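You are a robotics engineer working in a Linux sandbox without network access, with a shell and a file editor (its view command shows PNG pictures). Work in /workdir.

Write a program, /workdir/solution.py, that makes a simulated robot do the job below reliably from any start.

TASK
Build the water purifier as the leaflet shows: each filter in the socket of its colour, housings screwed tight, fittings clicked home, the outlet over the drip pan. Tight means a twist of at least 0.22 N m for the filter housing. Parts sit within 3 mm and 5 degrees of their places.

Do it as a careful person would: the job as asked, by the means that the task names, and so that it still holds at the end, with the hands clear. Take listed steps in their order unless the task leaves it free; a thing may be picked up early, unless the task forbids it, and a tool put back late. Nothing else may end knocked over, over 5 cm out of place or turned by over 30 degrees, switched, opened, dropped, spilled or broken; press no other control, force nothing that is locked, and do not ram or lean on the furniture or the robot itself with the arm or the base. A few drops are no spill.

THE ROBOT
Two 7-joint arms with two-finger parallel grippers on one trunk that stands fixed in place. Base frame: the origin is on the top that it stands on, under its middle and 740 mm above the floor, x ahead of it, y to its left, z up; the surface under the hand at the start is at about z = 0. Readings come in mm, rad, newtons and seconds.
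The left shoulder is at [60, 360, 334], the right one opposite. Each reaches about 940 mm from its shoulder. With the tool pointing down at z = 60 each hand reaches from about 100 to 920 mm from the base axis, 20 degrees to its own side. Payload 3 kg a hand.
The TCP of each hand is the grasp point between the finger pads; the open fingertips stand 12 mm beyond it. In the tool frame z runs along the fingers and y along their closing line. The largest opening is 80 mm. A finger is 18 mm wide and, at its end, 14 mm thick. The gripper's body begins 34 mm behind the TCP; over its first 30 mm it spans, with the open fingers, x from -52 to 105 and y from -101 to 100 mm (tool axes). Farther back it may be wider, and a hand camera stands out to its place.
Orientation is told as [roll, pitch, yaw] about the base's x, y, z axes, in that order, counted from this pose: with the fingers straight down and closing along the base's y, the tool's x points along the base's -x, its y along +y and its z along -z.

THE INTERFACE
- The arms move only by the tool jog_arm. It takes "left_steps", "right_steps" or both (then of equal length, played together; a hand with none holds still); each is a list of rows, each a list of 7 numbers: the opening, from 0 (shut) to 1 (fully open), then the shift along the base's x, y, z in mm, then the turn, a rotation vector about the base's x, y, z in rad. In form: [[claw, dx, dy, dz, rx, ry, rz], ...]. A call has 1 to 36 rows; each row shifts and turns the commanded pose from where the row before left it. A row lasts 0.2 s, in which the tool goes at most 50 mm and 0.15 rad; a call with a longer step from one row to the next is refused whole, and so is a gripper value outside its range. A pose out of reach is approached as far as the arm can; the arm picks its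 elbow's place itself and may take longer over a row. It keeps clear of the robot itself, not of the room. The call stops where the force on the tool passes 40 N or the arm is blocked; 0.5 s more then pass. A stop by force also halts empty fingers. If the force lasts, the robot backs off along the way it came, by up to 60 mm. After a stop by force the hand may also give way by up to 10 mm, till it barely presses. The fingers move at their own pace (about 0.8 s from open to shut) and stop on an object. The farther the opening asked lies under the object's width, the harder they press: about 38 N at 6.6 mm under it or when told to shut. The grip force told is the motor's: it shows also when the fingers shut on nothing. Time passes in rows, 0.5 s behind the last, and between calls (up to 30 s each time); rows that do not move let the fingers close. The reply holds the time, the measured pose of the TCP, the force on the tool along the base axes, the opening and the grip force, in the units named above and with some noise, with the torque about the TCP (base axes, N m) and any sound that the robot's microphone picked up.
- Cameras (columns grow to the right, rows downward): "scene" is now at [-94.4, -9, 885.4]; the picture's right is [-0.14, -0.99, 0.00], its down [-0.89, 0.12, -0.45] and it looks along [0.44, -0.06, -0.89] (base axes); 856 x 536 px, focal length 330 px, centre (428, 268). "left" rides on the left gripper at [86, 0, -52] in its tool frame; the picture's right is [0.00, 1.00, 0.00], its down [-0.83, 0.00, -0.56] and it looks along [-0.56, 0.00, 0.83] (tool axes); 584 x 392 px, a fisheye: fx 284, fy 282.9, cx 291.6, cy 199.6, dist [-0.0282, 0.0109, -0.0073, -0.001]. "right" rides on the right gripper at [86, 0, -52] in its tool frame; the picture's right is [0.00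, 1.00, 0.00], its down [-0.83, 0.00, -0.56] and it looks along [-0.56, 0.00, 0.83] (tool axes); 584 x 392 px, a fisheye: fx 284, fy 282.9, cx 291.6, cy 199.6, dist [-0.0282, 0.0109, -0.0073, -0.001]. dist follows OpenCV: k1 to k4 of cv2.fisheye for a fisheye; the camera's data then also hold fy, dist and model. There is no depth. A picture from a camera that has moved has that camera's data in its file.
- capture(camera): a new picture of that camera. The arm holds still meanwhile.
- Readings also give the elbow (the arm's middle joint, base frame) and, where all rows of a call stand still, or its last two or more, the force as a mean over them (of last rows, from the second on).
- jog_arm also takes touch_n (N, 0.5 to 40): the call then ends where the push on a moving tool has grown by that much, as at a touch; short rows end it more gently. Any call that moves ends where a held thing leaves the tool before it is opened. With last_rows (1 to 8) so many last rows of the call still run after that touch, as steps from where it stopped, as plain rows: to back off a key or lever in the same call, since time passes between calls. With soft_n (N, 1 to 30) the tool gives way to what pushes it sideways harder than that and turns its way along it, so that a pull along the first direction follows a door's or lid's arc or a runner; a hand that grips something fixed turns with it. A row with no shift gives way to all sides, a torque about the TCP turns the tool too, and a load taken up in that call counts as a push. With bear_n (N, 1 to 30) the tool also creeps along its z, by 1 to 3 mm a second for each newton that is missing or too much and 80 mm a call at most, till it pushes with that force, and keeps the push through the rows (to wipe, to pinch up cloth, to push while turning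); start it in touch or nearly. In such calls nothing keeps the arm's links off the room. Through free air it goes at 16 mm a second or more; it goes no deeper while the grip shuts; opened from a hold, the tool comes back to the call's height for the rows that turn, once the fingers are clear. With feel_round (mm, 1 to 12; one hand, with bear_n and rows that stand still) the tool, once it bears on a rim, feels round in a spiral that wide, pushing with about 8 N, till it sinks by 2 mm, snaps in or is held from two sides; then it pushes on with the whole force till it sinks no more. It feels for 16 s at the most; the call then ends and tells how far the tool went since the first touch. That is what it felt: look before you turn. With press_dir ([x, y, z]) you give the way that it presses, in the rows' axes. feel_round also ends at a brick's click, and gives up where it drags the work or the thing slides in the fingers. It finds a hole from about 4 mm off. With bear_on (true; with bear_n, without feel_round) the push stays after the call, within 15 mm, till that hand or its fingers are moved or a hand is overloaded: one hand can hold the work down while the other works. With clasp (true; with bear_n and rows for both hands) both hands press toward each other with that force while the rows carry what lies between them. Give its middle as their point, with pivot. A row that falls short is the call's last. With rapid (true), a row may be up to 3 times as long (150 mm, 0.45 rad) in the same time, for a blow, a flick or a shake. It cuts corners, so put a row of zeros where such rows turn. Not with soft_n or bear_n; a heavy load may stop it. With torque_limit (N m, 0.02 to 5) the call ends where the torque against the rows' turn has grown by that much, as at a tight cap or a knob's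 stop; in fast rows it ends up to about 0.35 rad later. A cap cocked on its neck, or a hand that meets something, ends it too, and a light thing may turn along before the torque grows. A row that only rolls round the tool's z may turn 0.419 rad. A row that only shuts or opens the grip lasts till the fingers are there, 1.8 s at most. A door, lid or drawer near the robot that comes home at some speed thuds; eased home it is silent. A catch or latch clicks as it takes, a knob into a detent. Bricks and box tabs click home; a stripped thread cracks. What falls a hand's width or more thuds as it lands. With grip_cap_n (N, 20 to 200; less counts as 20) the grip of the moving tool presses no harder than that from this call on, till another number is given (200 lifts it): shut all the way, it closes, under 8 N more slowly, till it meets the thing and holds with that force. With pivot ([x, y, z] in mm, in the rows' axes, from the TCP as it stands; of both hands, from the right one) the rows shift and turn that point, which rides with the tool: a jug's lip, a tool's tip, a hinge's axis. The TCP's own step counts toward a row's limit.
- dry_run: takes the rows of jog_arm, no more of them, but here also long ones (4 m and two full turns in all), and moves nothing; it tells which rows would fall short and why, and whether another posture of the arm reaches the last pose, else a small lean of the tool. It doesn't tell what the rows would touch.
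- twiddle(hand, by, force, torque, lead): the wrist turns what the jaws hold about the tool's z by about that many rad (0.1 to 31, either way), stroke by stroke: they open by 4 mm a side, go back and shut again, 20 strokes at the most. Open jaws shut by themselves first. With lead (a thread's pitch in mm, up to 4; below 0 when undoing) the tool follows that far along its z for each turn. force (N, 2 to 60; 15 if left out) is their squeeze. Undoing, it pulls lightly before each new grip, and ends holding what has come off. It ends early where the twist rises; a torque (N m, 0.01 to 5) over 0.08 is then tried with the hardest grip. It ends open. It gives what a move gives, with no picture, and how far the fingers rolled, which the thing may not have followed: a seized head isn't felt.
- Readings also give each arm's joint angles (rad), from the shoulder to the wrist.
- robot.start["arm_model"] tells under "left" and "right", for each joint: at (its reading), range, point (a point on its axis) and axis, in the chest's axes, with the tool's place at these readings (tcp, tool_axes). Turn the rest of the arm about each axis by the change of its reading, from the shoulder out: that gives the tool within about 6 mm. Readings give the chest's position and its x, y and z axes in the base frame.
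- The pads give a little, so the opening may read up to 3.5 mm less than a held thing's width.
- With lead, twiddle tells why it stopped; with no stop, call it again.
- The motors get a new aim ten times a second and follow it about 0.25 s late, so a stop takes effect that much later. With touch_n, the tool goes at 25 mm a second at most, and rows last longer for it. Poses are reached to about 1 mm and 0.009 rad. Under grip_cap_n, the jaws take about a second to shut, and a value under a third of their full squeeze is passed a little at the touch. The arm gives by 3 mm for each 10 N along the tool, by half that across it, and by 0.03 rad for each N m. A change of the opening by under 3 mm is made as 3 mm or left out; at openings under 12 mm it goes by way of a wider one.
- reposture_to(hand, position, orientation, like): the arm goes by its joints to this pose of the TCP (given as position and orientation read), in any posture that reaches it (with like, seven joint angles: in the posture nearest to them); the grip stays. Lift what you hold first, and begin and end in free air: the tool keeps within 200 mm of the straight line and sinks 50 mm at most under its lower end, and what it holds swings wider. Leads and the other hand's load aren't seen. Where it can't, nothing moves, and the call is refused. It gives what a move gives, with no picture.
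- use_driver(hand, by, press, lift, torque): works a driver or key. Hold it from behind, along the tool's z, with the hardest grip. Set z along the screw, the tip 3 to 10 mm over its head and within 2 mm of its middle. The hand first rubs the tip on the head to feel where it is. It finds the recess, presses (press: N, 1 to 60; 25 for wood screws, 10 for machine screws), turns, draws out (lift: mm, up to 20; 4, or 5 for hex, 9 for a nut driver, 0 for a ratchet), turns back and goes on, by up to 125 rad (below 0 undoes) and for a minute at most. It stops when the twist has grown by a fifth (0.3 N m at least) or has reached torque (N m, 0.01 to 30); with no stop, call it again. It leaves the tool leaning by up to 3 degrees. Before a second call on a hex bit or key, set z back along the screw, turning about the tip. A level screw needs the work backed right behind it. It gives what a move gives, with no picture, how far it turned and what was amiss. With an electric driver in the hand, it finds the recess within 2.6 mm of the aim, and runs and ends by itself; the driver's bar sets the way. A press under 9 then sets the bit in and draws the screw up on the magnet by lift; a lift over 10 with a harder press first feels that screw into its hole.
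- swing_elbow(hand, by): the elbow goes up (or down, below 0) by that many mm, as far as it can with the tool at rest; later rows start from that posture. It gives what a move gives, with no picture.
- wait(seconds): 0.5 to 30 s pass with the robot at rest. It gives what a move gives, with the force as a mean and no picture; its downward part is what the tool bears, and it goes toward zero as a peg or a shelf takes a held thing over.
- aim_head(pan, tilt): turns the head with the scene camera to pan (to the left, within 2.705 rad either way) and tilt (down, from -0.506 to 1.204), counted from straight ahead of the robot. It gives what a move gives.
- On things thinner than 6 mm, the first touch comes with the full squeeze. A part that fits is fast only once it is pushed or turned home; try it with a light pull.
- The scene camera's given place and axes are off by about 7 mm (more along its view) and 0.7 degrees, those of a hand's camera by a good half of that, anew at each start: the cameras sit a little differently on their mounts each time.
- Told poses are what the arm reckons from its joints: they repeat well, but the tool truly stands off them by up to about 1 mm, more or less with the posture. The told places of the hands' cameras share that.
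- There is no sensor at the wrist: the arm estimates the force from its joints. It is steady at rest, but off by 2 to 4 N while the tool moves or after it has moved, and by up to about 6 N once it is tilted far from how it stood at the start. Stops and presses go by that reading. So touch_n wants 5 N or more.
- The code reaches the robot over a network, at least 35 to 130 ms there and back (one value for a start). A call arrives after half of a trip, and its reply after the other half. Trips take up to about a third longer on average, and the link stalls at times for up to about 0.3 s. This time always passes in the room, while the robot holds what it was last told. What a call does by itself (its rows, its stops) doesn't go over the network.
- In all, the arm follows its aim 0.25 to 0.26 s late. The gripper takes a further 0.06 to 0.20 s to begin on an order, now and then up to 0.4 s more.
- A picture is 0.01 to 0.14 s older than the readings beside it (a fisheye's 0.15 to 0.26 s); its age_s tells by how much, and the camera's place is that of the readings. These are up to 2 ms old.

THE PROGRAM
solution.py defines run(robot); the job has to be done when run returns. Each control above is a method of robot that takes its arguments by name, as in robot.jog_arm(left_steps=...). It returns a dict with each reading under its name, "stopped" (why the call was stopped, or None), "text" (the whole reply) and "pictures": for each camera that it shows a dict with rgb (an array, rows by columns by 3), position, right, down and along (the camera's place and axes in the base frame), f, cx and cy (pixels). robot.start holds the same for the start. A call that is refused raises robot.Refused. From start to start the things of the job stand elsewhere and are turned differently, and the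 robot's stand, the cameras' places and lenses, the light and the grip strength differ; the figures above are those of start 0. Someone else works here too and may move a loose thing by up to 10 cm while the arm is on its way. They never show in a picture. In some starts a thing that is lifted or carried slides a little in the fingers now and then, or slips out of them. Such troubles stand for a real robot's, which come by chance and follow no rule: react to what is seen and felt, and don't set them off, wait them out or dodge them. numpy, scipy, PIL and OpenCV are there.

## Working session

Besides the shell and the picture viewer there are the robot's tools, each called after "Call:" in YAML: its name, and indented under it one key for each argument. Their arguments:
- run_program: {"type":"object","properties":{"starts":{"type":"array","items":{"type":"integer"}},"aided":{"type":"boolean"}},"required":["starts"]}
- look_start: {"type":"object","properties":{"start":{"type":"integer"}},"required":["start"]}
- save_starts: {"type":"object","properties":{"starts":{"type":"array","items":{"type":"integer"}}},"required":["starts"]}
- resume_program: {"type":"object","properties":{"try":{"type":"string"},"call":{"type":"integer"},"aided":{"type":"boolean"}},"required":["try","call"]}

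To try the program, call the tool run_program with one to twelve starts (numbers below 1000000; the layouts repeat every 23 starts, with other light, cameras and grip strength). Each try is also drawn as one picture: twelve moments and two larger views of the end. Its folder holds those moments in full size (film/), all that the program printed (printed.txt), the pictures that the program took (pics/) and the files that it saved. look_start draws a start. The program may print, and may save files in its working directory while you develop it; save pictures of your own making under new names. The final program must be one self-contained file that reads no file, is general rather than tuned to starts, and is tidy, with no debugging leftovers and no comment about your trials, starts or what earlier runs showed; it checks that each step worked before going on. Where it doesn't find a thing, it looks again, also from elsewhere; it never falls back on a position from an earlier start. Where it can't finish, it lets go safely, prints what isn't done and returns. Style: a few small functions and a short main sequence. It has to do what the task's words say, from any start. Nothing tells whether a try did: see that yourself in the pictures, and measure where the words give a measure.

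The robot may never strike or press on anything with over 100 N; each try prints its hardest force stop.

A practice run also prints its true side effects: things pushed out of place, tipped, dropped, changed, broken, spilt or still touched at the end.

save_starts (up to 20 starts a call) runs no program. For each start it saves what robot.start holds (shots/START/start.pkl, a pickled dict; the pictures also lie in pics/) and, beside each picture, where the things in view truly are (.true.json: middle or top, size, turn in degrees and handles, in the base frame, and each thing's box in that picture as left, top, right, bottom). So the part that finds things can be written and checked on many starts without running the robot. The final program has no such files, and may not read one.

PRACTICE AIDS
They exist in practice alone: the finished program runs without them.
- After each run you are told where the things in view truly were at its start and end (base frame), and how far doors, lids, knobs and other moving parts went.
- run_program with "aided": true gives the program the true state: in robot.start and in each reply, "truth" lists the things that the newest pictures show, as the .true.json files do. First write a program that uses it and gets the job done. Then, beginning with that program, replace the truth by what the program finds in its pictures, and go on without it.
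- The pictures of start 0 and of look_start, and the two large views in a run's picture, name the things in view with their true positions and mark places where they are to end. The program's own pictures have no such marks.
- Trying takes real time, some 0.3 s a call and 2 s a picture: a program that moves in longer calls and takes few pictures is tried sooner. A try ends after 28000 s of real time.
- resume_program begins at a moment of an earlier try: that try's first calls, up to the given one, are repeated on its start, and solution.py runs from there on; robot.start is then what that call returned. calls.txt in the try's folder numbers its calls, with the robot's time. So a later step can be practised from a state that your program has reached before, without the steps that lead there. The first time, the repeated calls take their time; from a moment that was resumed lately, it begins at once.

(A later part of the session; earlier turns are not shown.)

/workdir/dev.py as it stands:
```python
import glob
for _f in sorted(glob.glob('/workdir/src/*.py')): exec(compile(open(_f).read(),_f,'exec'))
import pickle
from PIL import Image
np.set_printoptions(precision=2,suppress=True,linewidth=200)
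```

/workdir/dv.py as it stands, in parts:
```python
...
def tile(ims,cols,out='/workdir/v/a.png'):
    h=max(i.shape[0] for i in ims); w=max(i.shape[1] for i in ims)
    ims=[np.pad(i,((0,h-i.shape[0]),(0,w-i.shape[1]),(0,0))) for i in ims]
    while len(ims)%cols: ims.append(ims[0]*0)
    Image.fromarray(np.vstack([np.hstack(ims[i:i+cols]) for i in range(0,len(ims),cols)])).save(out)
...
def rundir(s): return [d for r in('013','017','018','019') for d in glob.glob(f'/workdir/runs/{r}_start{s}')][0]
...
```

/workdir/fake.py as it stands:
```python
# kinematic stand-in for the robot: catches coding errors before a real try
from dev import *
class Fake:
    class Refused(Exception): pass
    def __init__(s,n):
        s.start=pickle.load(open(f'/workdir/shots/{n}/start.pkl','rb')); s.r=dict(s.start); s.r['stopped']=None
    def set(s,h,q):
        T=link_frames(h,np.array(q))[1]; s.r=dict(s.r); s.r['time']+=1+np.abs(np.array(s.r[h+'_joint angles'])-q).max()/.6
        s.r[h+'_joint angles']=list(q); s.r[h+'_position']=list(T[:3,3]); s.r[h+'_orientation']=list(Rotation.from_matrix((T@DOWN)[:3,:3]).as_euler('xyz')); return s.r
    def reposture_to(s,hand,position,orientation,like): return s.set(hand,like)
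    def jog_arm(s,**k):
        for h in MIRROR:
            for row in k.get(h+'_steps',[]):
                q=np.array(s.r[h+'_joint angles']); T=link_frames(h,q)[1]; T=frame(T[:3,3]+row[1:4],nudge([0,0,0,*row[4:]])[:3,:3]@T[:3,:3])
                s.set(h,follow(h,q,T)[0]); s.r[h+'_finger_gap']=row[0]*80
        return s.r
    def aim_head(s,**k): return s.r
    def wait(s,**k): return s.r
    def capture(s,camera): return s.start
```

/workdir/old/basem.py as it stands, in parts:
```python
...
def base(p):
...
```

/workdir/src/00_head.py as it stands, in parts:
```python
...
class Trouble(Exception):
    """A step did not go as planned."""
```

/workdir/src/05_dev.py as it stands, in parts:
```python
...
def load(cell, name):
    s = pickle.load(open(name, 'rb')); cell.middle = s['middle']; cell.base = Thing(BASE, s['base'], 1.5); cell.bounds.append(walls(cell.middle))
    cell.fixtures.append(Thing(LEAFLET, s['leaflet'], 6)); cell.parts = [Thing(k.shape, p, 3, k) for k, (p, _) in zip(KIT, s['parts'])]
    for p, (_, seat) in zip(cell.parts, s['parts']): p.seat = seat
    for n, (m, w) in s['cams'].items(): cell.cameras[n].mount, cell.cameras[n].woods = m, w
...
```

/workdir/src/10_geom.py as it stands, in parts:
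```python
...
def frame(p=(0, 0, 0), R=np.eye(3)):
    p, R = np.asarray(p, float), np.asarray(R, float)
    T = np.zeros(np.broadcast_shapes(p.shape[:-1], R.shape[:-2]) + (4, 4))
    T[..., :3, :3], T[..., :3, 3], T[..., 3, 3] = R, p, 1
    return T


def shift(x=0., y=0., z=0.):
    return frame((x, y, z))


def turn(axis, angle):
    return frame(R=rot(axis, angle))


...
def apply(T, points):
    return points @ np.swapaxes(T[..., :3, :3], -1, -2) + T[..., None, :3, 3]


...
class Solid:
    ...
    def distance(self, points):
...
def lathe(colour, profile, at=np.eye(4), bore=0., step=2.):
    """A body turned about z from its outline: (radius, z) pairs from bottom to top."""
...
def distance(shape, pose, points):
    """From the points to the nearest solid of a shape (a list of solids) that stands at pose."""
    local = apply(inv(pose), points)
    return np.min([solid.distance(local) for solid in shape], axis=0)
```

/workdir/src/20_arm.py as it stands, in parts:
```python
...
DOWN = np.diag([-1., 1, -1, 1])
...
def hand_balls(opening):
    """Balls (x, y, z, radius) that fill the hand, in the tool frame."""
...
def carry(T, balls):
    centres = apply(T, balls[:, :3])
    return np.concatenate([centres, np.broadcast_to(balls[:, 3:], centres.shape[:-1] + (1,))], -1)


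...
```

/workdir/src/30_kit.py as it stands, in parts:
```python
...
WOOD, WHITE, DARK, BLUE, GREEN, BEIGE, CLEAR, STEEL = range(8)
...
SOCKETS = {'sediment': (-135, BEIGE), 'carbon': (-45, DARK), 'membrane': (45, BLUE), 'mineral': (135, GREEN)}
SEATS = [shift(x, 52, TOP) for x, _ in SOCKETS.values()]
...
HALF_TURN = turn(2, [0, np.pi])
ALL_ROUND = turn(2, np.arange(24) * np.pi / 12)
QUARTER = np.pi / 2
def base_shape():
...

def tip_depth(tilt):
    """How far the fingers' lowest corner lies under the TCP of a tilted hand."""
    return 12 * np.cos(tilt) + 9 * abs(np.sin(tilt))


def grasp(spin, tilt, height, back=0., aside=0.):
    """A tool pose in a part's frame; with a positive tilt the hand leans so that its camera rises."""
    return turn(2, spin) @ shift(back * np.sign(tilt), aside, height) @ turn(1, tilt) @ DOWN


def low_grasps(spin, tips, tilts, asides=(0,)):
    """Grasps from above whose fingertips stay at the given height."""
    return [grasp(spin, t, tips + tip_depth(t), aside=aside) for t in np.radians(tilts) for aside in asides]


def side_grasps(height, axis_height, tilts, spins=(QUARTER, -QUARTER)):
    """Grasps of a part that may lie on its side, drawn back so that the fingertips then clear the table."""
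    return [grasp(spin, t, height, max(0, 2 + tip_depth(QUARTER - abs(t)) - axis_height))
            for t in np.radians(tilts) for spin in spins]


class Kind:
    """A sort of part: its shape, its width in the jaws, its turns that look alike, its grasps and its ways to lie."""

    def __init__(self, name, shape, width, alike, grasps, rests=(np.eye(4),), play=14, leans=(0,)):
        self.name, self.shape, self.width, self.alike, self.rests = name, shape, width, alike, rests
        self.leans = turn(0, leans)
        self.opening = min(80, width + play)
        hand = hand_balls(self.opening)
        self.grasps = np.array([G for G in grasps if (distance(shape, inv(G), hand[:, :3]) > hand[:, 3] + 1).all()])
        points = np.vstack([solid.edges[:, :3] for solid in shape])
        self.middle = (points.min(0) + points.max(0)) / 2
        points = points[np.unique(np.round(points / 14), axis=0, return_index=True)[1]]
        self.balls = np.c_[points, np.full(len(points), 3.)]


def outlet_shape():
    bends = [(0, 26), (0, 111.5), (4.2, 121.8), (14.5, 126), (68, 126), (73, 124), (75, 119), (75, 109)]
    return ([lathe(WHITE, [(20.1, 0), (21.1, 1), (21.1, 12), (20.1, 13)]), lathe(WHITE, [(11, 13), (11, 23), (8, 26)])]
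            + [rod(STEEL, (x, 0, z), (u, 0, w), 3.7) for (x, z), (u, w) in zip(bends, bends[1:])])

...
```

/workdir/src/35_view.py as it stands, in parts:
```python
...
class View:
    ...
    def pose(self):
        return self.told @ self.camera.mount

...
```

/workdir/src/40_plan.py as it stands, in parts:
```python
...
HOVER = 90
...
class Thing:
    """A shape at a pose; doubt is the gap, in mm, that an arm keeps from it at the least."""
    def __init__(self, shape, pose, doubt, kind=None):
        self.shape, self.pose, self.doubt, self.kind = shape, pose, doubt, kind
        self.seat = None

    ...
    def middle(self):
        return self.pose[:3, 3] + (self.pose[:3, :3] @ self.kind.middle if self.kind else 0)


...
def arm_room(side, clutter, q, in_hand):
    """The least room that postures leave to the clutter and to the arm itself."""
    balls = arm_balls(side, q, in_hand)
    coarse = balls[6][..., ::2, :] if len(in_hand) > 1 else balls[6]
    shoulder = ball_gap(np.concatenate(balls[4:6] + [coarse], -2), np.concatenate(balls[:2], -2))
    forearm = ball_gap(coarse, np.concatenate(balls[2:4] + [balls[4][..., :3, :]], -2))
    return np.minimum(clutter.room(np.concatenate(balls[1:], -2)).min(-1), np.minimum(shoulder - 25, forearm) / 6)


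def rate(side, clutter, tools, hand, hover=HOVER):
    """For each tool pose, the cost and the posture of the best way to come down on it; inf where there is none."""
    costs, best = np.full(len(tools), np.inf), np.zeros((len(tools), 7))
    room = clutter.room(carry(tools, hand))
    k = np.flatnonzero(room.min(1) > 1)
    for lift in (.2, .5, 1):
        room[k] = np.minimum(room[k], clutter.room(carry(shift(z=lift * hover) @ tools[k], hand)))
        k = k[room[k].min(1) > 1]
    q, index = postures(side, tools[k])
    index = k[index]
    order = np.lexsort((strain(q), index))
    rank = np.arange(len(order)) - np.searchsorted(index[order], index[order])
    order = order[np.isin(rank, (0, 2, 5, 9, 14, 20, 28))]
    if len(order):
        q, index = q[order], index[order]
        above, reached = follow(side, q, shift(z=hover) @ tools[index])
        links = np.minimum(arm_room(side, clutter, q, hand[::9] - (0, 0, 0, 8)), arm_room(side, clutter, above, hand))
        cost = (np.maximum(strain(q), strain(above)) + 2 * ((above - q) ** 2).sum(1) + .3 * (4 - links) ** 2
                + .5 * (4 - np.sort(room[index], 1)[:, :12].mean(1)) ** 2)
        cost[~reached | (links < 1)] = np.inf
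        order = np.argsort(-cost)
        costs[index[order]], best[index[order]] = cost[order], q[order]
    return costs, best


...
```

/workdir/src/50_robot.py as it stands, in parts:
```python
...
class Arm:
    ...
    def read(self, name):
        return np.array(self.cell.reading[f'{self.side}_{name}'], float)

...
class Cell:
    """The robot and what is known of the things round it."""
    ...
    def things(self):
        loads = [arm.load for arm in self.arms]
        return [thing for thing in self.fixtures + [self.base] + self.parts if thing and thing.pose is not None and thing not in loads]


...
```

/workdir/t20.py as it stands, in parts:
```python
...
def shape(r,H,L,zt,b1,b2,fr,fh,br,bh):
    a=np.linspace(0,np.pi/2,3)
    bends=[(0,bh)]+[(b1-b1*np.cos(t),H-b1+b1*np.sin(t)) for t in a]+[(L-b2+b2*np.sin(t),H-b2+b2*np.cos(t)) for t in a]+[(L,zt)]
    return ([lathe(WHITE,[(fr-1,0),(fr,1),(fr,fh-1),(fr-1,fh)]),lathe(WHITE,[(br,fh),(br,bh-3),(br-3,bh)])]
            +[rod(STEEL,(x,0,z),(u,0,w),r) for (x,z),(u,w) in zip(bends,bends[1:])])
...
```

```bash
cd /workdir && cut -c1-200 runs/020_start2/log.txt | grep -v "plan\|tilt [0-9-]* True" | sed 's/  */ /g' | head -90; cut -c1-200 runs/021_start2/log.txt | sed 's/  */ /g' | head -36
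```

```text
 take gauge left support 0.89 [ 0.01 0.22 -0.02] err [-0. 0.3 -0.1]
 gap 38.7 29.0 [ 0.03 0.26 -0.44 -0.1 0.11 0.29]
 held support 0.31 [-0.23 0.1 0.08 0. 1.17 0.04] fit err [-0.8 -0.7 -0.1] pick err [-0.9 -0.8 0. ]
 base support 0.51 [-0.16 -0.37 0.11]
 above t106 [-0.12 -0.73 12.99 0.02 -0.07 -0.02] F [-0.1 -0.1 0.2] M [-0.11 -0.06 0.05] gap 38.7 None []
 touch t108 [ 0.36 -0.08 8.69 0.02 -0.07 -0.02] F [-0.5 -0.1 0.2] M [-0.07 -0.14 0.1 ] gap 38.7 stopped in row 4 (left hand): the force on the tool changed by as much as was asked; the commande
 bear10 t109 [ 0.19 -0.29 1.69 0.01 -0.19 -0.02] F [-2.5 1.9 9. ] M [ 0.09 -0.32 0.12] gap 38.7 None []
 bear15 t111 [-0.56 -0.3 0.49 0.02 -0.07 -0.02] F [-5.7 4.8 12.8] M [ 0.07 -0.37 0.15] gap 38.7 None ['heard: snap']
 bear20 t112 [-0.61 -0.3 0.49 0.02 0.04 -0.02] F [-8.2 4.1 18.4] M [ 0.16 -0.29 0.16] gap 38.7 None []
 bear25 t114 [-0.61 -0.3 0.49 0.02 0.04 -0.02] F [-9.6 5.8 25. ] M [ 0.16 -0.28 0.16] gap 38.7 None []
 bear30 t115 [ 0.17 -0.32 -1.11 0.12 0.04 0.06] F [-7.5 6.9 28. ] M [ 0.2 -0.24 0.14] gap 38.7 None []
 truth pressure gauge [ 0.08 -1.03 13.18] yaw -145.0 tilt 0 [40.0, 66.0]
 take drip pan left support 0.87 [ 0.85 0.5 -0.13] err [ 0.2 -0.2 -0.3]
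 gap 70.2 28.3 [-0.6 0.15 0.72 0.01 0.11 0.01]
 held support 0.48 [-0.24 -0.05 -0.06 0. -2.44 0.6 ] fit err [ 1. 0. -0.1] pick err [ 0.3 0.1 -0.1]
 base support 0.57 [0.55 0.38 0.04]
 above t137 [-0.11 -0.21 9.4 0.09 0.27 0.29] F [-0.4 1.4 0.2] M [-0.04 -0.07 0.12] gap 70.2 None []
 touch t139 [ 0.44 -0.2 0.1 0.09 -0.17 -0.17] F [0.3 0.4 0.8] M [-0.02 -0.1 0.05] gap 70.2 stopped in row 7 (left hand): the force on the tool changed by as much as was asked; the commanded p
 bear10 t141 [ 0.7 -0.02 -0.1 0.04 -0.06 -0.14] F [-2.7 3.6 12.3] M [ 0.47 -0.29 0.19] gap 70.2 None []
 bear20 t143 [ 0.82 0.12 -0.4 -0.14 0.16 0.03] F [-2.5 9.5 20.7] M [-0.31 0.05 0.21] gap 70.2 None []
 truth drip pan [ 0.14 -0.1 9.01] yaw -91.0 tilt 0 [40.0, 58.0]
 take drip grid left support 0.87 [-0.78 0.53 -0.04] err [-0.6 0.6 -0. ]
 gap 60.9 29.9 [-0.15 0.1 -0.58 -0.14 -0.11 -0.11]
 held support 0.91 [-1.55 0.34 0.03 0. -0.88 -0.18] fit err [ 1. 0.1 -0.8] pick err [-0.8 -0.2 -0.3]
 base support 0.66 [0.59 0.27 0.12]
 above t166 [-0.23 -0.33 16.05 0.1 -0.08 0.27] F [ 1.4 -0.2 0.3] M [-0.05 0.04 0.08] gap 60.9 None []
 touch t168 [-0.27 -0.34 -3.05 0.1 -0.02 -0.26] F [ 0. -1.2 0.6] M [ 0.14 -0.17 0.15] gap 60.9 None []
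 bear8 t170 [-0.07 -0.23 -3.25 0.1 -0.02 -0.26] F [-1.7 2.7 7.7] M [ 0.15 -0.16 0.16] gap 60.9 None []
 truth drip pan [ 0.14 -0.1 6.21] yaw -91.0 tilt 0 [40.0, 58.0]
 truth drip grid [-0.87 0.89 11.21] yaw 89.0 tilt 0 [44.0, 64.0]
refused 1 it found no way there; nothing moved [ 0.5 -0.23 0.08 2.03 0.1 1.07 0.5 ] [ 0. -0.9 0. 2.1 0. 1.3 0. ]
 take jumper right support 0.85 [ 1.49 -0.24 -0.1 ] 
 gap 57.0 28.4 [-0.42 0.64 -0.01 0.12 -0.08 0.1 ]
 held support 0.54 [-2.51 -0.25 0.92 0.04 2.96 -0.04] fit pick 
 base support 0.71 [ 0.48 -0.11 0.31]
 above t205 [ 0.96 0.55 13.08 0.02 -0.3 -0. ] F [-0.6 0.1 1.4] M [-0.26 -0.31 0.05] gap 57.0 None []
 touch t207 [ 0.14 -0.12 2.36 0.14 -0.27 -0.11] F [-1.1 -0.9 2.9] M [-0.24 -0.35 0.08] gap 57.0 stopped in row 8 (right hand): the force on the tool changed by as much as was asked; the command
 bear10 t208 [ 0.07 -0.07 2.28 0.02 -0.3 0.06] F [-2.1 -2.5 9.7] M [-0.24 -0.29 0.08] gap 57.0 None []
 bear15 t210 [-0.03 -0.15 2.21 -0.21 -0.3 0.06] F [-3. -3.9 16.4] M [-0.27 -0.23 0.08] gap 57.0 None []
 bear20 t211 [-0.03 -0.2 2.12 -0.32 -0.3 0.06] F [-3.6 -4.7 19.8] M [-0.27 -0.2 0.07] gap 57.0 None []
 bear25 t213 [ 0.51 -0.44 1.1 -0.21 -0.16 -0.02] F [-5. -5.5 27.2] M [-0.46 -0.3 -0.07] gap 56.7 None ['heard: snap']
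 bear30 t214 [ 0.53 -0.49 1.12 -0.32 -0.15 0.1 ] F [-5.1 -5.6 27.1] M [-0.44 -0.25 -0.06] gap 56.7 None []
refused 1 it found no way there; nothing moved [ 0.13 -0.12 0.22 1.99 0.21 1.4 0.26] [ 0. -0.9 0. 2.1 0. 1.3 0. ]
 take outlet left support 0.69 [-1.81 -6.31 0.03] 
 gap 8.4 29.0 [ 0.04 0.07 0.4 0.1 -0.09 0.39]
 held support 0.69 [-0.82 -0.06 -3.91 -0.04 -4.79 0.99] fit pick 
 base support 0.39 [-1.75 0.26 0.1 ]
 above t246 [-0.01 0.13 12.6 -0.3 -0.14 0.2 ] F [-0.4 0.8 1.1] M [ 0.02 -0.35 0.31] gap 8.4 None []
 touch t249 [-0.92 -0.11 -3.07 0.17 0.4 0.12] F [-0.5 0.3 1.3] M [ 0.08 -0.5 0.22] gap 8.4 None []
 bear10 t250 [-0.25 -0.21 -5.3 0.34 0.48 0.08] F [-1.3 1.4 11.5] M [ 0.16 -0.37 0.1 ] gap 8.4 None []
 bear15 t252 [-0.21 -0.4 -5.38 0.23 0.4 0.12] F [-1.1 0.3 14. ] M [ 0.16 -0.31 0.1 ] gap 8.4 None []
 bear20 t253 [-0.12 -1.38 -6.54 -0. 0.4 0.01] F [-2.1 1.1 18.1] M [ 0.2 -0.22 0.04] gap 8.4 None ['heard: snap']
 bear25 t255 [-0.02 -1.46 -6.52 -0.12 0.38 -0.17] F [-3.6 2.4 24.2] M [ 0.2 -0.23 0.03] gap 8.4 None []
 bear30 t256 [ 0.11 -1.56 -6.62 -0.17 0.34 -0.35] F [-4.5 7.1 28.3] M [ 0.21 -0.12 0.06] gap 8.4 None []
 plan gasket direct 0.7 best 0.7
 tilt 15 True
 take gasket left support 0.87 [-0. 0.02 0.08] err [ 0.2 -0. 0.1]
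 gap 3.3 17.7 [ 0.38 0.13 -0.79 0.05 -0.25 -0.16]
 held support 0.65 [-1.17 0. -1.13 0.09 -2.53 1.07] fit err [ 1. -0.3 0.2] pick err [-0.3 0.6 -0.7]
 base support 0.71 [-0.21 0.07 0.36]
 above t104 [-0.29 -0.34 5.99 0.13 0.07 -0.06] F [ 0.3 0.6 -0.1] M [ 0.01 -0.06 0.1 ] gap 3.3 None []
 touch t106 [-0.09 -0.03 -3.18 -0.37 -0.11 -0.16] F [-0.7 1.3 1.4] M [-0.14 -0.03 0.06] gap 3.3 stopped in row 6 (left hand): the force on the tool changed by as much as was asked; the commanded
 truth gasket [-0.55 -0.62 4.09] yaw 25.0 tilt 0 [40.0, 48.0]
 plan carbon filter direct 1.3 best 1.3
 tilt -20 True
refused 1 it found no way there; nothing moved [ 0.32 -0.32 0.09 2.15 0.02 1.11 0.13] [ 0. -0.9 0. 2.1 0. 1.3 0. ]
 take carbon filter right support 0.80 [ 0.72 -0.5 0.05] err [ 0.8 -1.4 0.1]
 gap 34.2 28.5 [ 0.27 -0.38 0.57 0.08 0. -0.09]
 held support 0.81 [-0.23 -0.05 0.53 -0.05 -0.06 0.68] fit err [-0.1 -0.9 -0.7] pick err [ 0.4 -0.9 -0.3]
 base support 0.76 [ 0.45 -0.96 -0.14]
 above t136 [-0.09 0.33 26.06 0.17 -0.02 0.04] F [0.4 0.8 0.6] M [-0.23 -0.17 0.11] gap 34.2 None []
 touch t139 [ 0.32 -0.83 0.46 -0.31 -0.13 0.09] F [ 0.1 -0.1 1.6] M [-0.23 -0.02 -0.06] gap 34.2 stopped in row 15 (right hand): the force on the tool changed by as much as was asked; the comman
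 bear10 t141 [ 0.28 -0.9 0.46 -0.21 -0.13 0.02] F [-2.3 -1.2 9.8] M [-0.32 0.03 -0.06] gap 34.2 None []
 bear20 t142 [ 0.11 -1.12 0.56 -0.15 -0.24 0.04] F [-5.7 -3.6 20.7] M [-0.37 0.16 -0.07] gap 34.2 None []
 truth gasket [-0.55 -0.62 4.09] yaw 25.0 tilt 0 [40.0, 48.0]
 truth carbon filter [-0.52 -0.6 48.09] yaw 136.0 tilt 0 [40.0, 136.0]
 plan housing direct 1.9 best 1.9
 tilt -40 True
refused 1 it found no way there; nothing moved [ 0.2 -0.41 0.15 2.23 0.17 1.12 -1.2 ] [ 0. -0.9 0. 2.1 0. 1.3 0. ]
 take housing left support 0.73 [-1.66 -0.77 0.07] err [-0. -1.2 -1. ]
 gap 57.0 28.9 [ 0.1 0.17 0.13 0.04 0.06 -0. ]
 held support 0.50 [-0.74 -0.1 1.85 0. 2.18 0.05] fit err [-1. 0.5 -0.6] pick err [-0.7 0.4 0.3]
 base support 0.80 [-1.37 1.13 0.48]
 over t177 [ 0.78 -0.7 19.48 -0.31 -0.18 0. ] F [-0.5 0.1 0.6] M [-0.12 -0.31 0.26] gap 57.0 None []
 touch t179 [-0.4 0.12 10.47 -0.22 -0.06 0.08] F [-0.3 -0.1 0.8] M [-0.05 -0.25 0.21] gap 57.0 stopped in row 7 (left hand): the force on the tool changed by as much as was asked; the commande
 bear t181 [-0.3 0.12 10.47 -0.22 -0.06 -0.04] F [ 0.3 -1.7 8.5] M [ 0.06 -0.18 0.18] gap 57.0 None []
 truth gasket [-0.55 -0.62 4.09] yaw 25.0 tilt 0 [40.0, 48.0]
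 truth carbon filter [-0.52 -0.6 48.09] yaw 136.0 tilt 0 [40.0, 136.0]
 truth filter housing [-0.51 -0.6 69.09] yaw -16.0 tilt 0 [58.0, 159.0]
[0.2 0.2 0.3 0.3 1.5 1.4 1.5 1.4 0.7 0.7 0.6 0.5 0.4 0.3 0.3 0.3 0.3 0.2 0.2 0.2 0.2 0.2 0.2 0.2] [ 0.5 0.17 0.38 2.4 -0.11 0.58 -0.6 ]
```

```bash
cd /workdir && cp -r src old/src_v1 && python - <<'EOF'
p='src/30_kit.py'; s=open(p).read()
a=s.index("def tip_depth"); 
s=s[:a]+'''def tip_depth(tilt):
    """How far the fingers' lowest corner lies under the TCP of a tilted hand."""
    return 12 * np.cos(tilt) + 9 * abs(np.sin(tilt))


def grasp(spin, tilt, height, back=0.):
    """A tool pose in a part's frame; with a positive tilt the hand leans so that its camera rises."""
    return turn(2, spin) @ shift(back * np.sign(tilt), 0, height) @ turn(1, tilt) @ DOWN


def low_grasps(spin, tips, tilts):
    """Grasps from above whose fingertips stay at the given height."""
    return [grasp(spin, t, tips + tip_depth(t)) for t in np.radians(tilts)]


def side_grasps(spin, height, axis_height, tilts):
    """Grasps of a part that may lie on its side, drawn back so that the fingertips then clear the table."""
    return [grasp(spin, t, height, max(0, 2 + tip_depth(QUARTER - abs(t)) - axis_height)) for t in np.radians(tilts)]


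def lying(height, slope=0.):
    return shift(z=height) @ turn(0, QUARTER + slope)


class Kind:
    """A sort of part: its shape, its turns that look alike, its grasps by their width in the jaws, its ways to rest."""

    def __init__(self, name, shape, alike, grips, rests=(), leans=(0,)):
        self.name, self.shape, self.alike, self.rests, self.leans = name, shape, alike, [np.eye(4), *rests], turn(0, leans)
        grips = [(width, G, hand_balls(min(80, width + PLAY))) for width, grasps in grips.items() for G in grasps]
        self.widths, self.grasps, self.hands = map(np.array, zip(*(
            (width, G, hand) for width, G, hand in grips if (distance(shape, inv(G), hand[:, :3]) > hand[:, 3] + 1).all())))
        points = np.vstack([solid.edges[:, :3] for solid in shape])
        self.middle = (points.min(0) + points.max(0)) / 2
        points = points[np.unique(np.round(points / 14), axis=0, return_index=True)[1]]
        self.balls = np.c_[points, np.full(len(points), 3.)]


def outlet_shape():
    bends = [(0, 26), (0, 111.5), (4.2, 121.8), (14.5, 126), (68, 126), (73, 124), (75, 119), (75, 109)]
    return ([lathe(WHITE, [(20.1, 0), (21.1, 1), (21.1, 12), (20.1, 13)]), lathe(WHITE, [(11, 13), (11, 23), (8, 26)])]
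            + [rod(STEEL, (x, 0, z), (u, 0, w), 3.7) for (x, z), (u, w) in zip(bends, bends[1:])])


PLAY = 15
TILTS = (0, -15, 15, -28, 30, 42, 52)
BASE = base_shape()
LEAFLET = [box(WHITE, (-210, 0, 4), (210, 3, 301), turn(0, -.52), 8), box(WHITE, (-205, 15, 0), (205, 150, 21), step=40)]
GASKET = Kind('gasket', [lathe(DARK, [(27.5, 0), (28.5, 1), (28.5, 7), (27.5, 8)], bore=24)], ALL_ROUND,
              {4.8: [shift(y=y) @ G for y in (-25.8, 25.8) for G in low_grasps(0, 3.5, TILTS)]})
FILTERS = [Kind(name + ' filter', [lathe(WHITE, [(18, 0), (18, 15)]), lathe(colour, [(17, 15), (17, 94.3), (15.3, 96)])],
                ALL_ROUND, {34: side_grasps(0, 82, 17, (0, -20, 20, -40, 40, -60, 60, -90, 75, 90))}, [lying(18, .01)])
           for name, (_, colour) in SOCKETS.items()]
HOUSING = Kind('housing', [lathe(CLEAR, [(26.6, 0), (26.6, 80)]), lathe(WHITE, [(28.7, 80), (28.7, 98.5), (26.2, 101)])], ALL_ROUND,
               {57: side_grasps(0, 90, 28, (0, -20, 20, -30, -40, -50, -60, -75, -90, -110, 45, 60, 75, 90, 110, 130)),
                53: side_grasps(0, 50, 27, (-70, -90, -110, 70, 90, 110)) + side_grasps(0, 18, 27, (-90, -115, 90, 115))},
               [lying(26.6, -.025)])
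JUMPER = Kind('jumper', [lathe(WHITE, [(9.5, 0), (9.5, 11.2), (8.5, 11.5), (8.5, 26.3), (5.3, 30)], shift(x), step=1.7)
                         for x in (-20, 20)] + [rod(BLUE, (-11, 0, 20.4), (11, 0, 20.4), 5)], HALF_TURN,
              {57: [grasp(QUARTER, t, 23) for t in np.radians((0, -12, 12, -24))]
               + side_grasps(QUARTER, 21.5, 9.5, (-40, -45, -55, -70, -90, -112, 55, 60, 75, 90, 112, 130)),
               30: [inv(lying(9.5, .03)) @ T @ G for T in shift(20, -15) @ HALF_TURN for G in low_grasps(0, 2.5, (0, -22, 22, 45))]
               + [inv(lying(9.5, .03)) @ T @ G for T in shift(-20, -15) @ HALF_TURN for G in low_grasps(0, 2.5, (0, -22, 22, 45))]},
              [lying(9.5, .03)], leans=(0, -.22, .22))
KNOB = Kind('knob', [lathe(BLUE, [(16, 0), (16, 17.5), (13.5, 20)])], ALL_ROUND, {32: low_grasps(0, 5, TILTS)})
GAUGE = Kind('gauge', [lathe(WOOD, [(11, 0), (11, 14)]), lathe(WOOD, [(20, 14), (20, 25)]), lathe(WHITE, [(19.7, 25), (19.7, 26)])],
             ALL_ROUND, {40: low_grasps(0, 10, TILTS) + low_grasps(0, 14, (60,))})
PAN = Kind('drip pan', [box(STEEL, (-35.5, -27.5, 0), (35.5, 27.5, 2.8))]
           + [box(STEEL, low, (35.5, 27.5, 18), T) for low in ((-35.5, 24.7, 0), (32.7, -27.5, 0)) for T in HALF_TURN],
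           HALF_TURN, {71: low_grasps(QUARTER, 7, TILTS), 55: low_grasps(0, 7, TILTS)})
GRID = Kind('drip grid', [box(BLUE, (-31, 20, 0), (31, 23, 20), T) for T in HALF_TURN]
            + [box(BLUE, (x - 1.7, -20, 16), (x + 1.7, 20, 20)) for x in np.linspace(-29.3, 29.3, 8)],
            HALF_TURN, {62: low_grasps(QUARTER, 14, TILTS[:5]), 46: low_grasps(0, 14, TILTS[:5])})
OUTLET = Kind('outlet', outlet_shape(), HALF_TURN[:1],
              {9: [T @ G for T in HALF_TURN for z in (55, 95) for G in side_grasps(QUARTER, z, 21.7 - z / 8, (-42, -55, -70, -90, 55, 70, 90))]
               + [grasp(spin, t, 123) for spin in (0, np.pi) for t in np.radians((0, -20, 20))]},
              [T @ lying(21.7, .125) @ T for T in HALF_TURN])
KIT = [GASKET] * 4 + FILTERS + [HOUSING] * 4 + [JUMPER] * 3 + [KNOB, GAUGE, PAN, GRID, OUTLET]
PLAINEST_FIRST = FILTERS + [GRID, KNOB, HOUSING, JUMPER, OUTLET, GAUGE, PAN, GASKET]
'''
open(p,'w').write(s)

p='src/20_arm.py'; s=open(p).read()
s=s.replace('''    centres = apply(T, balls[:, :3])
    return np.concatenate([centres, np.broadcast_to(balls[:, 3:], centres.shape[:-1] + (1,))], -1)''','''    centres = apply(T, balls[..., :3])
    return np.concatenate([centres, np.broadcast_to(balls[..., 3:], centres.shape[:-1] + (1,))], -1)''')
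open(p,'w').write(s)

p='src/40_plan.py'; s=open(p).read()
s=s.replace("coarse = balls[6][..., ::2, :] if len(in_hand) > 1 else balls[6]","coarse = balls[6][..., ::2, :]")
s=s.replace("def rate(side, clutter, tools, hand, hover=HOVER):","def rate(side, clutter, tools, hands, hover=HOVER):")
s=s.replace("    room = clutter.room(carry(tools, hand))\n","    hands = np.broadcast_to(hands, (len(tools), *hands.shape[-2:]))\n    room = clutter.room(carry(tools, hands))\n")
s=s.replace("@ tools[k], hand)))","@ tools[k], hands[k])))")
s=s.replace("links = np.minimum(arm_room(side, clutter, q, hand[::9] - (0, 0, 0, 8)), arm_room(side, clutter, above, hand))",
 "links = np.minimum(arm_room(side, clutter, q, hands[index, ::9] - (0, 0, 0, 8)),\n                           arm_room(side, clutter, above, hands[index]))")
open(p,'w').write(s)
EOF
cat > src/80_choose.py <<'EOF'


# ---------------------------------------------------------------- choosing grasps

DETOUR = 9


class Holds:
    """For each arm and grasp, the cheapest of several poses at which to hold a part, with its cost and posture.

    Askew, the wide open hand comes down at an angle to the part, which the fingers then turn into line."""

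    def __init__(self, cell, part, poses, hover=HOVER, askew=False):
        kind, self.hover = part.kind, hover
        poses, hands = poses[:, None] + 0 * kind.grasps, np.tile(kind.hands, (len(poses), 1, 1))
        self.openings = np.minimum(80, kind.widths + (80 if askew else PLAY))
        if askew:
            pivots = frame((poses @ kind.grasps)[..., :3, 3])
            poses, hands = np.concatenate([pivots @ turn(2, a) @ inv(pivots) @ poses for a in (-.5, -.3, .3, .5)]), hand_balls(80)
        tools = (poses @ kind.grasps).reshape(-1, 4, 4)
        costs, q = zip(*(rate(arm.side, arm.clutter(None if askew else part), tools, hands, hover) for arm in cell.arms))
        costs = np.reshape(costs + 2 * (1 + tools[:, 2, 2]), (2, len(poses), -1))
        best, grasps = costs.argmin(1), np.arange(len(kind.grasps))
        self.costs, self.poses = costs.min(1), poses[best, grasps]
        self.q = np.reshape(q, (2, len(poses), -1, 7))[[[0], [1]], best, grasps]


def pickups(cell, part):
    """The holds for taking a part up from where it rests, bar those that have failed."""
    for askew in (False, True)[:1 + (part.pose[2, 2] < .5)]:
        holds = Holds(cell, part, part.pose @ part.kind.alike, askew=askew)
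        for hold in part.failed:
            holds.costs[hold] += DETOUR
        if np.isfinite(holds.costs).any():
            break
    return holds


def free_spots(cell, part, count=4):
    """Places on the table with much room round them."""
    spots = np.array([*itertools.product(range(220, 561, 20), cell.middle[1] + np.arange(-600, 601, 20), [15.])])
    room = np.min([distance(thing.shape, thing.pose, spots) for thing in cell.things() + cell.bounds[1:] if thing is not part], 0)
    merit = np.where(room > 45, np.minimum(room, 150) - norm(spots[:, :2] - (380, 0), axis=1) / 12, -np.inf)
    found = []
    while len(found) < count and np.isfinite(merit.max()):
        found.append(spots[merit.argmax()] * (1, 1, 0))
        merit[norm(spots - found[-1], axis=1) < 150] = -np.inf
    return found


def stopovers(cell, part):
    """Where a part can be set down for a new grasp: the holds for setting it down and for taking it up again."""
    kind, clutter, found = part.kind, cell.arms[0].clutter(part), []
    for spot, rest in itertools.product(free_spots(cell, part), kind.rests):
        upright = rest[2, 2] > .9
        for yaw in ALL_ROUND[:24 // len(kind.alike) if upright else 24:3]:
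            poses = frame(spot) @ yaw @ shift(*-apply(rest, kind.middle[None])[0, :2]) @ rest @ kind.alike
            if clutter.room(carry(shift(z=12) @ poses[0], kind.balls)).min() > 3:
                up = down = Holds(cell, part, poses)
                if upright and len(kind.leans) > 1:
                    down = Holds(cell, part, (poses[:, None] @ kind.leans).reshape(-1, 4, 4))
                found.append((down, up))
    return found


def choose(cell, parts, home, direct=True):
    """The part to take, the arm and grasp for it, and the holds at its start and at home or at a stopover."""
    onward = home.costs
    starts = [pickups(cell, part) for part in parts]
    k = np.argmin([min((start.costs + onward).min(), start.costs.min() + 2 * DETOUR) for start in starts])
    goals, ways = [home], onward[None]
    if np.isfinite(starts[k].costs).any() and not (direct and (starts[k].costs + onward).min() < DETOUR):
        stops = stopovers(cell, parts[k])
        goals += [down for down, _ in stops]
        for _ in range(2):
            ways = np.array([onward] + [down.costs + DETOUR + (up.costs + ways.min(0)).min() for down, up in stops])
    total = starts[k].costs + ways
    total[0] += 0 if direct else np.inf
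    log('  plan', parts[k].kind.name, 'direct %.1f best %.1f' % (total[0].min(), total.min()))
    if np.isinf(total.min()):
        raise Trouble(f'no way to bring the {parts[k].kind.name} to its place')
    goal, *hold = np.unravel_index(total.argmin(), total.shape)
    return parts[k], tuple(hold), starts[k], goals[goal]
EOF
sed -i 's/        self.seat = None/        self.seat, self.failed = None, []/' src/40_plan.py
cat > t23.py <<'EOF'
from dv import *
import sys,time,dev
from fake import Fake
dev.log=lambda *a,**k:None
def desc(kind,j): G=kind.grasps[j]; return '%d:%.0f/%.0f'%(kind.widths[j],np.degrees(np.arctan2(np.cross(G[:3,1],[0,0,1])@G[:3,2]*-1,-G[2,2])),G[2,3])
if __name__=='__main__':
  for st in map(int,sys.argv[1:]):
    cell=Cell(Fake(st)); load(cell,rundir(st)+'/state.pkl'); parts=cell.parts
    ghosts=[Thing(HOUSING.shape,cell.base.pose@s@shift(z=8),2) for s in SEATS]
    for i,p in enumerate(parts[:-1]):
        later=[o for o in parts[i:] if o.kind is not p.kind or o is p]
        cell.parts=later+(ghosts if i>=8 else [])
        h=pickups(cell,p); c=h.costs
        if c.min()<4 and h.openings.min()<80: continue
        out=[]
        for tag,ps in (('ghost',cell.parts),('now',parts),('bare',[p])):
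            cell.parts=ps; h=pickups(cell,p); c=h.costs.min(0); k=np.argsort(c)[:3]
            out.append('%s%s %d:'%(tag,'*' if h.openings.min()==80 else '',np.isfinite(c).sum())+','.join(desc(p.kind,j)+'(%.0f)'%c[j] for j in k if np.isfinite(c[j])))
        print(st,p.kind.name,p.middle[:2].round(),' | '.join(out),flush=True)
EOF
export OMP_NUM_THREADS=1 OPENBLAS_NUM_THREADS=1; python -c "
from dev import *
for k in PLAINEST_FIRST: print(k.name,len(k.grasps))
print(OUTLET.rests)"; (python t23.py 0 1 2 3 4 5 6 7 8 9 10 11 > tmp/a.txt 2>&1 &  python t23.py 12 13 14 15 16 17 18 19 20 21 22 > tmp/b.txt 2>&1; wait); cat tmp/a.txt tmp/b.txt
```

```text
sediment filter 10
carbon filter 10
membrane filter 10
mineral filter 10
drip grid 10
knob 7
housing 23
jumper 32
outlet 32
gauge 8
drip pan 14
gasket 14
[array([[1., 0., 0., 0.],
       [0., 1., 0., 0.],
       [0., 0., 1., 0.],
       [0., 0., 0., 1.]]), array([[ 1.  ,  0.  ,  0.  ,  0.  ],
       [ 0.  , -0.12, -0.99,  0.  ],
       [ 0.  ,  0.99, -0.12, 21.7 ],
       [ 0.  ,  0.  ,  0.  ,  1.  ]]), array([[ 1.  ,  0.  ,  0.  ,  0.  ],
       [-0.  , -0.12,  0.99,  0.  ],
       [ 0.  , -0.99, -0.12, 21.7 ],
       [ 0.  ,  0.  ,  0.  ,  1.  ]])]
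0 gauge [ 177. -373.] ghost 0: | now 0: | bare 0:
2 jumper [664. 174.] ghost 6:30:-158/15(4),30:158/15(4),30:-135/15(4) | now 6:30:-158/15(4),30:158/15(4),30:-135/15(4) | bare 6:30:-158/15(4),30:158/15(4),30:-135/15(4)
4 housing [478. 355.] ghost* 1:57:-40/90(3) | now* 0: | bare* 4:57:-60/90(3),57:-50/90(3),57:60/90(3)
6 housing [179. 474.] ghost* 2:57:75/90(6),57:-50/90(8) | now* 2:57:75/90(6),57:-50/90(8) | bare* 2:57:75/90(6),57:-50/90(8)
6 jumper [ 152. -486.] ghost 1:30:-135/15(4) | now 1:30:-135/15(4) | bare 1:30:-135/15(4)
11 jumper [246. 380.] ghost* 4:57:-40/22(3),57:-45/22(4),57:60/22(6) | now* 0: | bare* 4:57:-40/22(3),57:-45/22(4),57:60/22(6)
13 gasket [180. 412.] ghost 0: | now 0: | bare 0:
16 housing [207. 418.] ghost* 2:53:-115/18(3),53:115/18(4) | now* 1:53:115/18(4) | bare* 2:53:-115/18(3),53:115/18(4)
20 housing [ 218. -377.] ghost* 4:57:-30/90(3),57:-40/90(4),57:-50/90(6) | now* 4:57:-30/90(3),57:-40/90(4),57:-50/90(6) | bare* 4:57:-30/90(3),57:-40/90(4),57:-50/90(6)
22 gasket [137. 456.] ghost 0: | now 0: | bare 2:4:52/18(4),4:52/18(4)
```

```bash
cd /workdir && for r in 014 015 016; do echo == $r; cat runs/${r}_start0/solution.py | cut -c1-240 | head -40; cut -c1-260 runs/${r}_start0/printed.txt | head -40; done
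```

```text
== 014
import sys; sys.path.insert(0,'/workdir')
from dev import *
def bring(cell,kind,seat,drop,entry,hover):
    for n in range(3):
        part,hold,a,b,home=choose(cell,[p for p in cell.parts if p.kind is kind and p.seat is None],cell.base.pose@seat@shift(z=drop)@kind.alike,hover)
        arm,G=cell.arms[hold[0]],kind.grasps[hold[1]]; part.pose=a.poses[hold]; log('  tilt %.0f'%np.degrees(np.arctan2(G[2,0],-G[2,2])),home)
        take(arm,part,G,a.q[hold]); goal=b.poses[hold]
        hover_over(arm,goal@G,b.q[hold],b.hover)
        arm.reach(shift(z=(entry if home else 0)+12)@goal@inv(arm.held))
        view=cell.look(arm.side); watch_load(arm,view)
        if home: return arm,part,watch_base(cell,view,goal[:3,3],[part]+[p for p in cell.parts if p.seat is not None])@goal
        arm.jog(shift(z=10)@goal@inv(arm.held)); arm.jog(shift(z=-3)@goal@inv(arm.held),step=3,touch_n=6); say(arm,'down',goal); let_go(arm)
        if part.pose[2,2]>.9: part.pose=frame(part.pose[:3,3]*(1,1,0),rot(2,np.arctan2(part.pose[1,0],part.pose[0,0])))
        log('staged',settle(part,[cell.look(arm.side)],cell.things()),off(cell,part))
def fitting(cell,kind,seat,drop=0,entry=9,hover=60,push=(10,20,30)):
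    arm,part,goal=bring(cell,kind,seat,drop,entry,hover)
    arm.jog(shift(z=entry+4)@goal@inv(arm.held)); say(arm,'above',goal)
    arm.jog(shift(z=-3)@goal@inv(arm.held),step=2,touch_n=6); say(arm,'touch',goal)
    for f in push:
        arm.play([np.zeros(6)]*5,bear_n=f,press_dir=[0,0,-1]); say(arm,'bear%d'%f,goal)
    let_go(arm); part.seat=seat; part.pose=goal@shift(z=-drop); part.doubt=2
    cell.look(arm.side); truth_at(cell,seat)
def run(robot):
    cell=Cell(robot); load(cell,'/workdir/runs/013_start0/state.pkl')
    for a in [(KNOB,KNOB_SEAT),(GAUGE,GAUGE_SEAT),(PAN,PAN_SEAT,0,5,60,(10,20)),(GRID,PAN_SEAT@shift(z=2.8),4.5,12,60,(8,)),(JUMPER,JUMPER_SEATS[0]),(OUTLET,OUTLET_SEAT)]:
        try: fitting(cell,*a)
        except Trouble as e: log('!!',e); break
  plan knob direct 0.6 best 0.6
  tilt 20 True
refused 0 it found no way there; nothing moved [-0.34 -0.28  0.47  2.85  1.03  1.01  0.62] [ 0.  -0.9  0.   2.1  0.   1.3  0. ]
  take knob left support 0.91 [-0.28 -0.55 -0.01] 
  gap 30.9 37.9 [-0.04 -0.07 -0.19  0.22 -0.23  0.18]
  held support 0.88 [-2.63 -0.22  1.68  0.03 -0.85  0.82] 
  base support 0.27 [ 0.63 -0.38  0.25]
    above t102 [ 0.45 -0.47 13.58 -0.16  0.1  -0.06] F [1.3 0.1 2. ] M [-0.09 -0.21  0.08] gap 30.9 None ["left joints allow a turn about the tool's z of: [4.363, -2.094]"]
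    touch t104 [ 1.13 -0.45 -1.71 -0.1  -0.18 -0.08] F [ 3.1 -3.4  3.8] M [-0.31 -0.25  0.09] gap 30.9 None ["left joints allow a turn about the tool's z of: [4.363, -2.443]"]
    bear10 t106 [ 1.14 -0.36 -1.81 -0.1  -0.07 -0.14] F [ 1.7 -0.9  9. ] M [-0.28 -0.23  0.1 ] gap 30.9 None ["left joints allow a turn about the tool's z of: [4.363, -2.443]"]
    bear20 t107 [ 1.58 -0.39 -1.91 -0.1  -0.07 -0.14] F [ 0.3  1.8 19.7] M [-0.2  -0.18  0.09] gap 30.9 None ["left joints allow a turn about the tool's z of: [4.363, -2.443]"]
    bear30 t109 [ 1.39 -0.27 -3.01 -0.05 -0.01 -0.1 ] F [-1.7  5.7 28.2] M [-0.07 -0.15  0.06] gap 30.9 None ["left joints allow a turn about the tool's z of: [4.363, -2.443]", 'heard: snap']
  plan gauge direct 8.1 best 8.1
  tilt -20 True
refused 1 it found no way there; nothing moved [ 0.46 -0.24  0.1   2.08 -0.04  1.18  0.07] [ 0.  -0.9  0.   2.1  0.   1.3  0. ]
refused 2 it found no way there; nothing moved [ 0.22 -0.15 -0.59  2.7  -2.09 -0.08 -0.04] [ 0.29  0.11 -0.78  2.89 -2.8  -0.54 -0.05]
refused 3 it found no way there; nothing moved [ 0.07 -0.02 -0.51  2.8  -2.44 -0.3  -0.06] [ 0.29  0.11 -0.78  2.89 -2.8  -0.54 -0.05]
refused 4 it found no way there; nothing moved [ 0.04  0.04 -0.52  2.84 -2.63 -0.42 -0.05] [ 0.29  0.11 -0.78  2.89 -2.8  -0.54 -0.05]
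  take gauge right support 0.89 [-1.93 -0.78  0.  ] ('err', array([-1.22, -0.04, -0.08]))
refused 0 it found no way there; nothing moved [ 0.06  0.08 -0.53  2.87 -2.82 -0.51  0.03] [-0.39  0.32 -0.14  2.85 -2.76 -0.35 -0.13]
refused 1 it found no way there; nothing moved [ 0.06  0.08 -0.53  2.87 -2.82 -0.51  0.03] [-0.16  0.2  -0.33  2.86 -2.79 -0.43 -0.05]
refused 2 it found no way there; nothing moved [ 0.06  0.08 -0.53  2.87 -2.82 -0.51  0.03] [-0.05  0.14 -0.43  2.87 -2.81 -0.47 -0.01]
refused 3 it found no way there; nothing moved [ 0.06  0.08 -0.53  2.87 -2.82 -0.51  0.03] [ 0.    0.11 -0.48  2.87 -2.81 -0.49  0.01]
refused 4 it found no way there; nothing moved [ 0.05  0.09 -0.53  2.87 -2.81 -0.5   0.  ] [ 0.    0.11 -0.48  2.87 -2.81 -0.49  0.01]
refused 3 it found no way there; nothing moved [-0.07  0.1  -0.4   2.87 -2.83 -0.49  0.04] [-0.05  0.14 -0.43  2.87 -2.81 -0.47 -0.01]
refused 4 it found no way there; nothing moved [-0.07  0.1  -0.4   2.87 -2.83 -0.49  0.04] [-0.06  0.12 -0.41  2.87 -2.82 -0.48  0.01]
refused 4 it found no way there; nothing moved [-0.07  0.1  -0.4   2.87 -2.83 -0.49  0.04] [-0.05  0.14 -0.43  2.87 -2.81 -0.47 -0.01]
refused 2 it found no way there; nothing moved [-0.07  0.1  -0.4   2.87 -2.83 -0.49  0.04] [-0.16  0.2  -0.33  2.86 -2.79 -0.43 -0.05]
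refused 3 it found no way there; nothing moved [-0.07  0.1  -0.4   2.87 -2.83 -0.49  0.04] [-0.12  0.15 -0.36  2.86 -2.81 -0.46 -0.01]
refused 4 it found no way there; nothing moved [-0.07  0.1  -0.4   2.87 -2.83 -0.49  0.04] [-0.1   0.12 -0.38  2.87 -2.82 -0.47  0.01]
refused 4 it found no way there; nothing moved [-0.07  0.1  -0.4   2.87 -2.83 -0.49  0.04] [-0.12  0.15 -0.36  2.86 -2.81 -0.46 -0.01]
refused 3 it found no way there; nothing moved [-0.07  0.1  -0.4   2.87 -2.83 -0.49  0.04] [-0.16  0.2  -0.33  2.86 -2.79 -0.43 -0.05]
refused 4 it found no way there; nothing moved [-0.07  0.1  -0.4   2.87 -2.83 -0.49  0.04] [-0.12  0.15 -0.36  2.86 -2.81 -0.46 -0.01]
refused 4 it found no way there; nothing moved [-0.07  0.1  -0.4   2.87 -2.83 -0.49  0.04] [-0.16  0.2  -0.33  2.86 -2.79 -0.43 -0.05]
refused 1 it found no way there; nothing moved [-0.07  0.1  -0.4   2.87 -2.83 -0.49  0.04] [-0.39  0.32 -0.14  2.85 -2.76 -0.35 -0.13]
refused 2 it found no way there; nothing moved [-0.07  0.1  -0.4   2.87 -2.83 -0.49  0.04] [-0.23  0.21 -0.27  2.86 -2.8  -0.42 -0.05]
refused 3 it found no way there; nothing moved [-0.07  0.1  -0.4   2.87 -2.83 -0.49  0.04] [-0.15  0.15 -0.33  2.86 -2.82 -0.45 -0.01]
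refused 4 it found no way there; nothing moved [-0.07  0.1  -0.4   2.87 -2.83 -0.49  0.04] [-0.11  0.13 -0.36  2.87 -2.82 -0.47  0.02]
refused 4 it found no way there; nothing moved [-0.07  0.1  -0.4   2.87 -2.83 -0.49  0.04] [-0.15  0.15 -0.33  2.86 -2.82 -0.45 -0.01]
refused 3 it found no way there; nothing moved [-0.07  0.1  -0.4   2.87 -2.83 -0.49  0.04] [-0.23  0.21 -0.27  2.86 -2.8  -0.42 -0.05]
== 015
import sys; sys.path.insert(0,'/workdir')
from dev import *
def run(robot):
    cell=Cell(robot); load(cell,'/workdir/runs/013_start0/state.pkl'); R,L=cell.arms
    log(R.joints,p6(R.tool))
    for row in ([0,0,-5],[5,0,0],[-5,0,0],[0,0,5]):
        r=robot.dry_run(right_steps=[[.6,*row,0,0,0]]*10); log(row,{k:v for k,v in r.items() if k not in('truth','pictures')})
[ 0.   -0.9  -0.    2.1   0.    1.31  0.  ] [ 386.2  -359.9   697.6    -0.05  143.5     0.14]
[0, 0, -5] {'stopped': None, 'text': 'every row is in reach', 'every row is in reach': ''}
[5, 0, 0] {'stopped': None, 'text': 'every row is in reach', 'every row is in reach': ''}
[-5, 0, 0] {'stopped': None, 'text': 'every row is in reach', 'every row is in reach': ''}
[0, 0, 5] {'stopped': None, 'text': 'every row is in reach', 'every row is in reach': ''}
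== 016
import sys; sys.path.insert(0,'/workdir')
from dev import *
def run(robot):
    cell=Cell(robot); load(cell,'/workdir/runs/013_start0/state.pkl'); R,L=cell.arms
    out=[]
    for arm,c,name in ((R,(60,-360),'own'),(R,(0,0),'post'),(L,(0,0),'post'),(R,(60,360),'other')):
      for head in ((0,45,90,-60) if name=='own' else (0,-45) if name=='post' else (-90,-45)):
        for spin,tilt in ((0,0),(0,-30),(180,0),(180,35),(90,0)):
            h=np.radians(head); d=np.array([np.cos(h),np.sin(h),0])
            T=frame((*c,25))@turn(2,h)@shift(260)@grasp(np.radians(spin+180),np.radians(tilt),0)
            way=np.r_[(T-arm.tool)[:3,3],rotvec(T@inv(arm.tool))]
            rows=[[.7,*map(float,way)]]+[[.7,*map(float,-6*d),0,0,0]]*33
            try: t=robot.dry_run(**{arm.side+'_steps':rows})['text']
            except robot.Refused as e: t='REF '+str(e)
            out.append((arm.side,name,head,spin,tilt,t))
    pickle.dump(out,open('probe.pkl','wb')); log(out[0])
('right', 'own', 0, 0, 0, 'right hand would fall short: row 1, 2, 3, 4, 5, 6, 7, 8, 9, 10, 11, 12, 13, 14, 15, 16, 17, 18, 19, 20, 21, 22, 23, 24, 25, 26, 27, 28, 29, 30, 31, 32, 33, 34 (row 1: joint 4, 7 at its end (1 is at the shoulder); short by 86.0 mm and
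```

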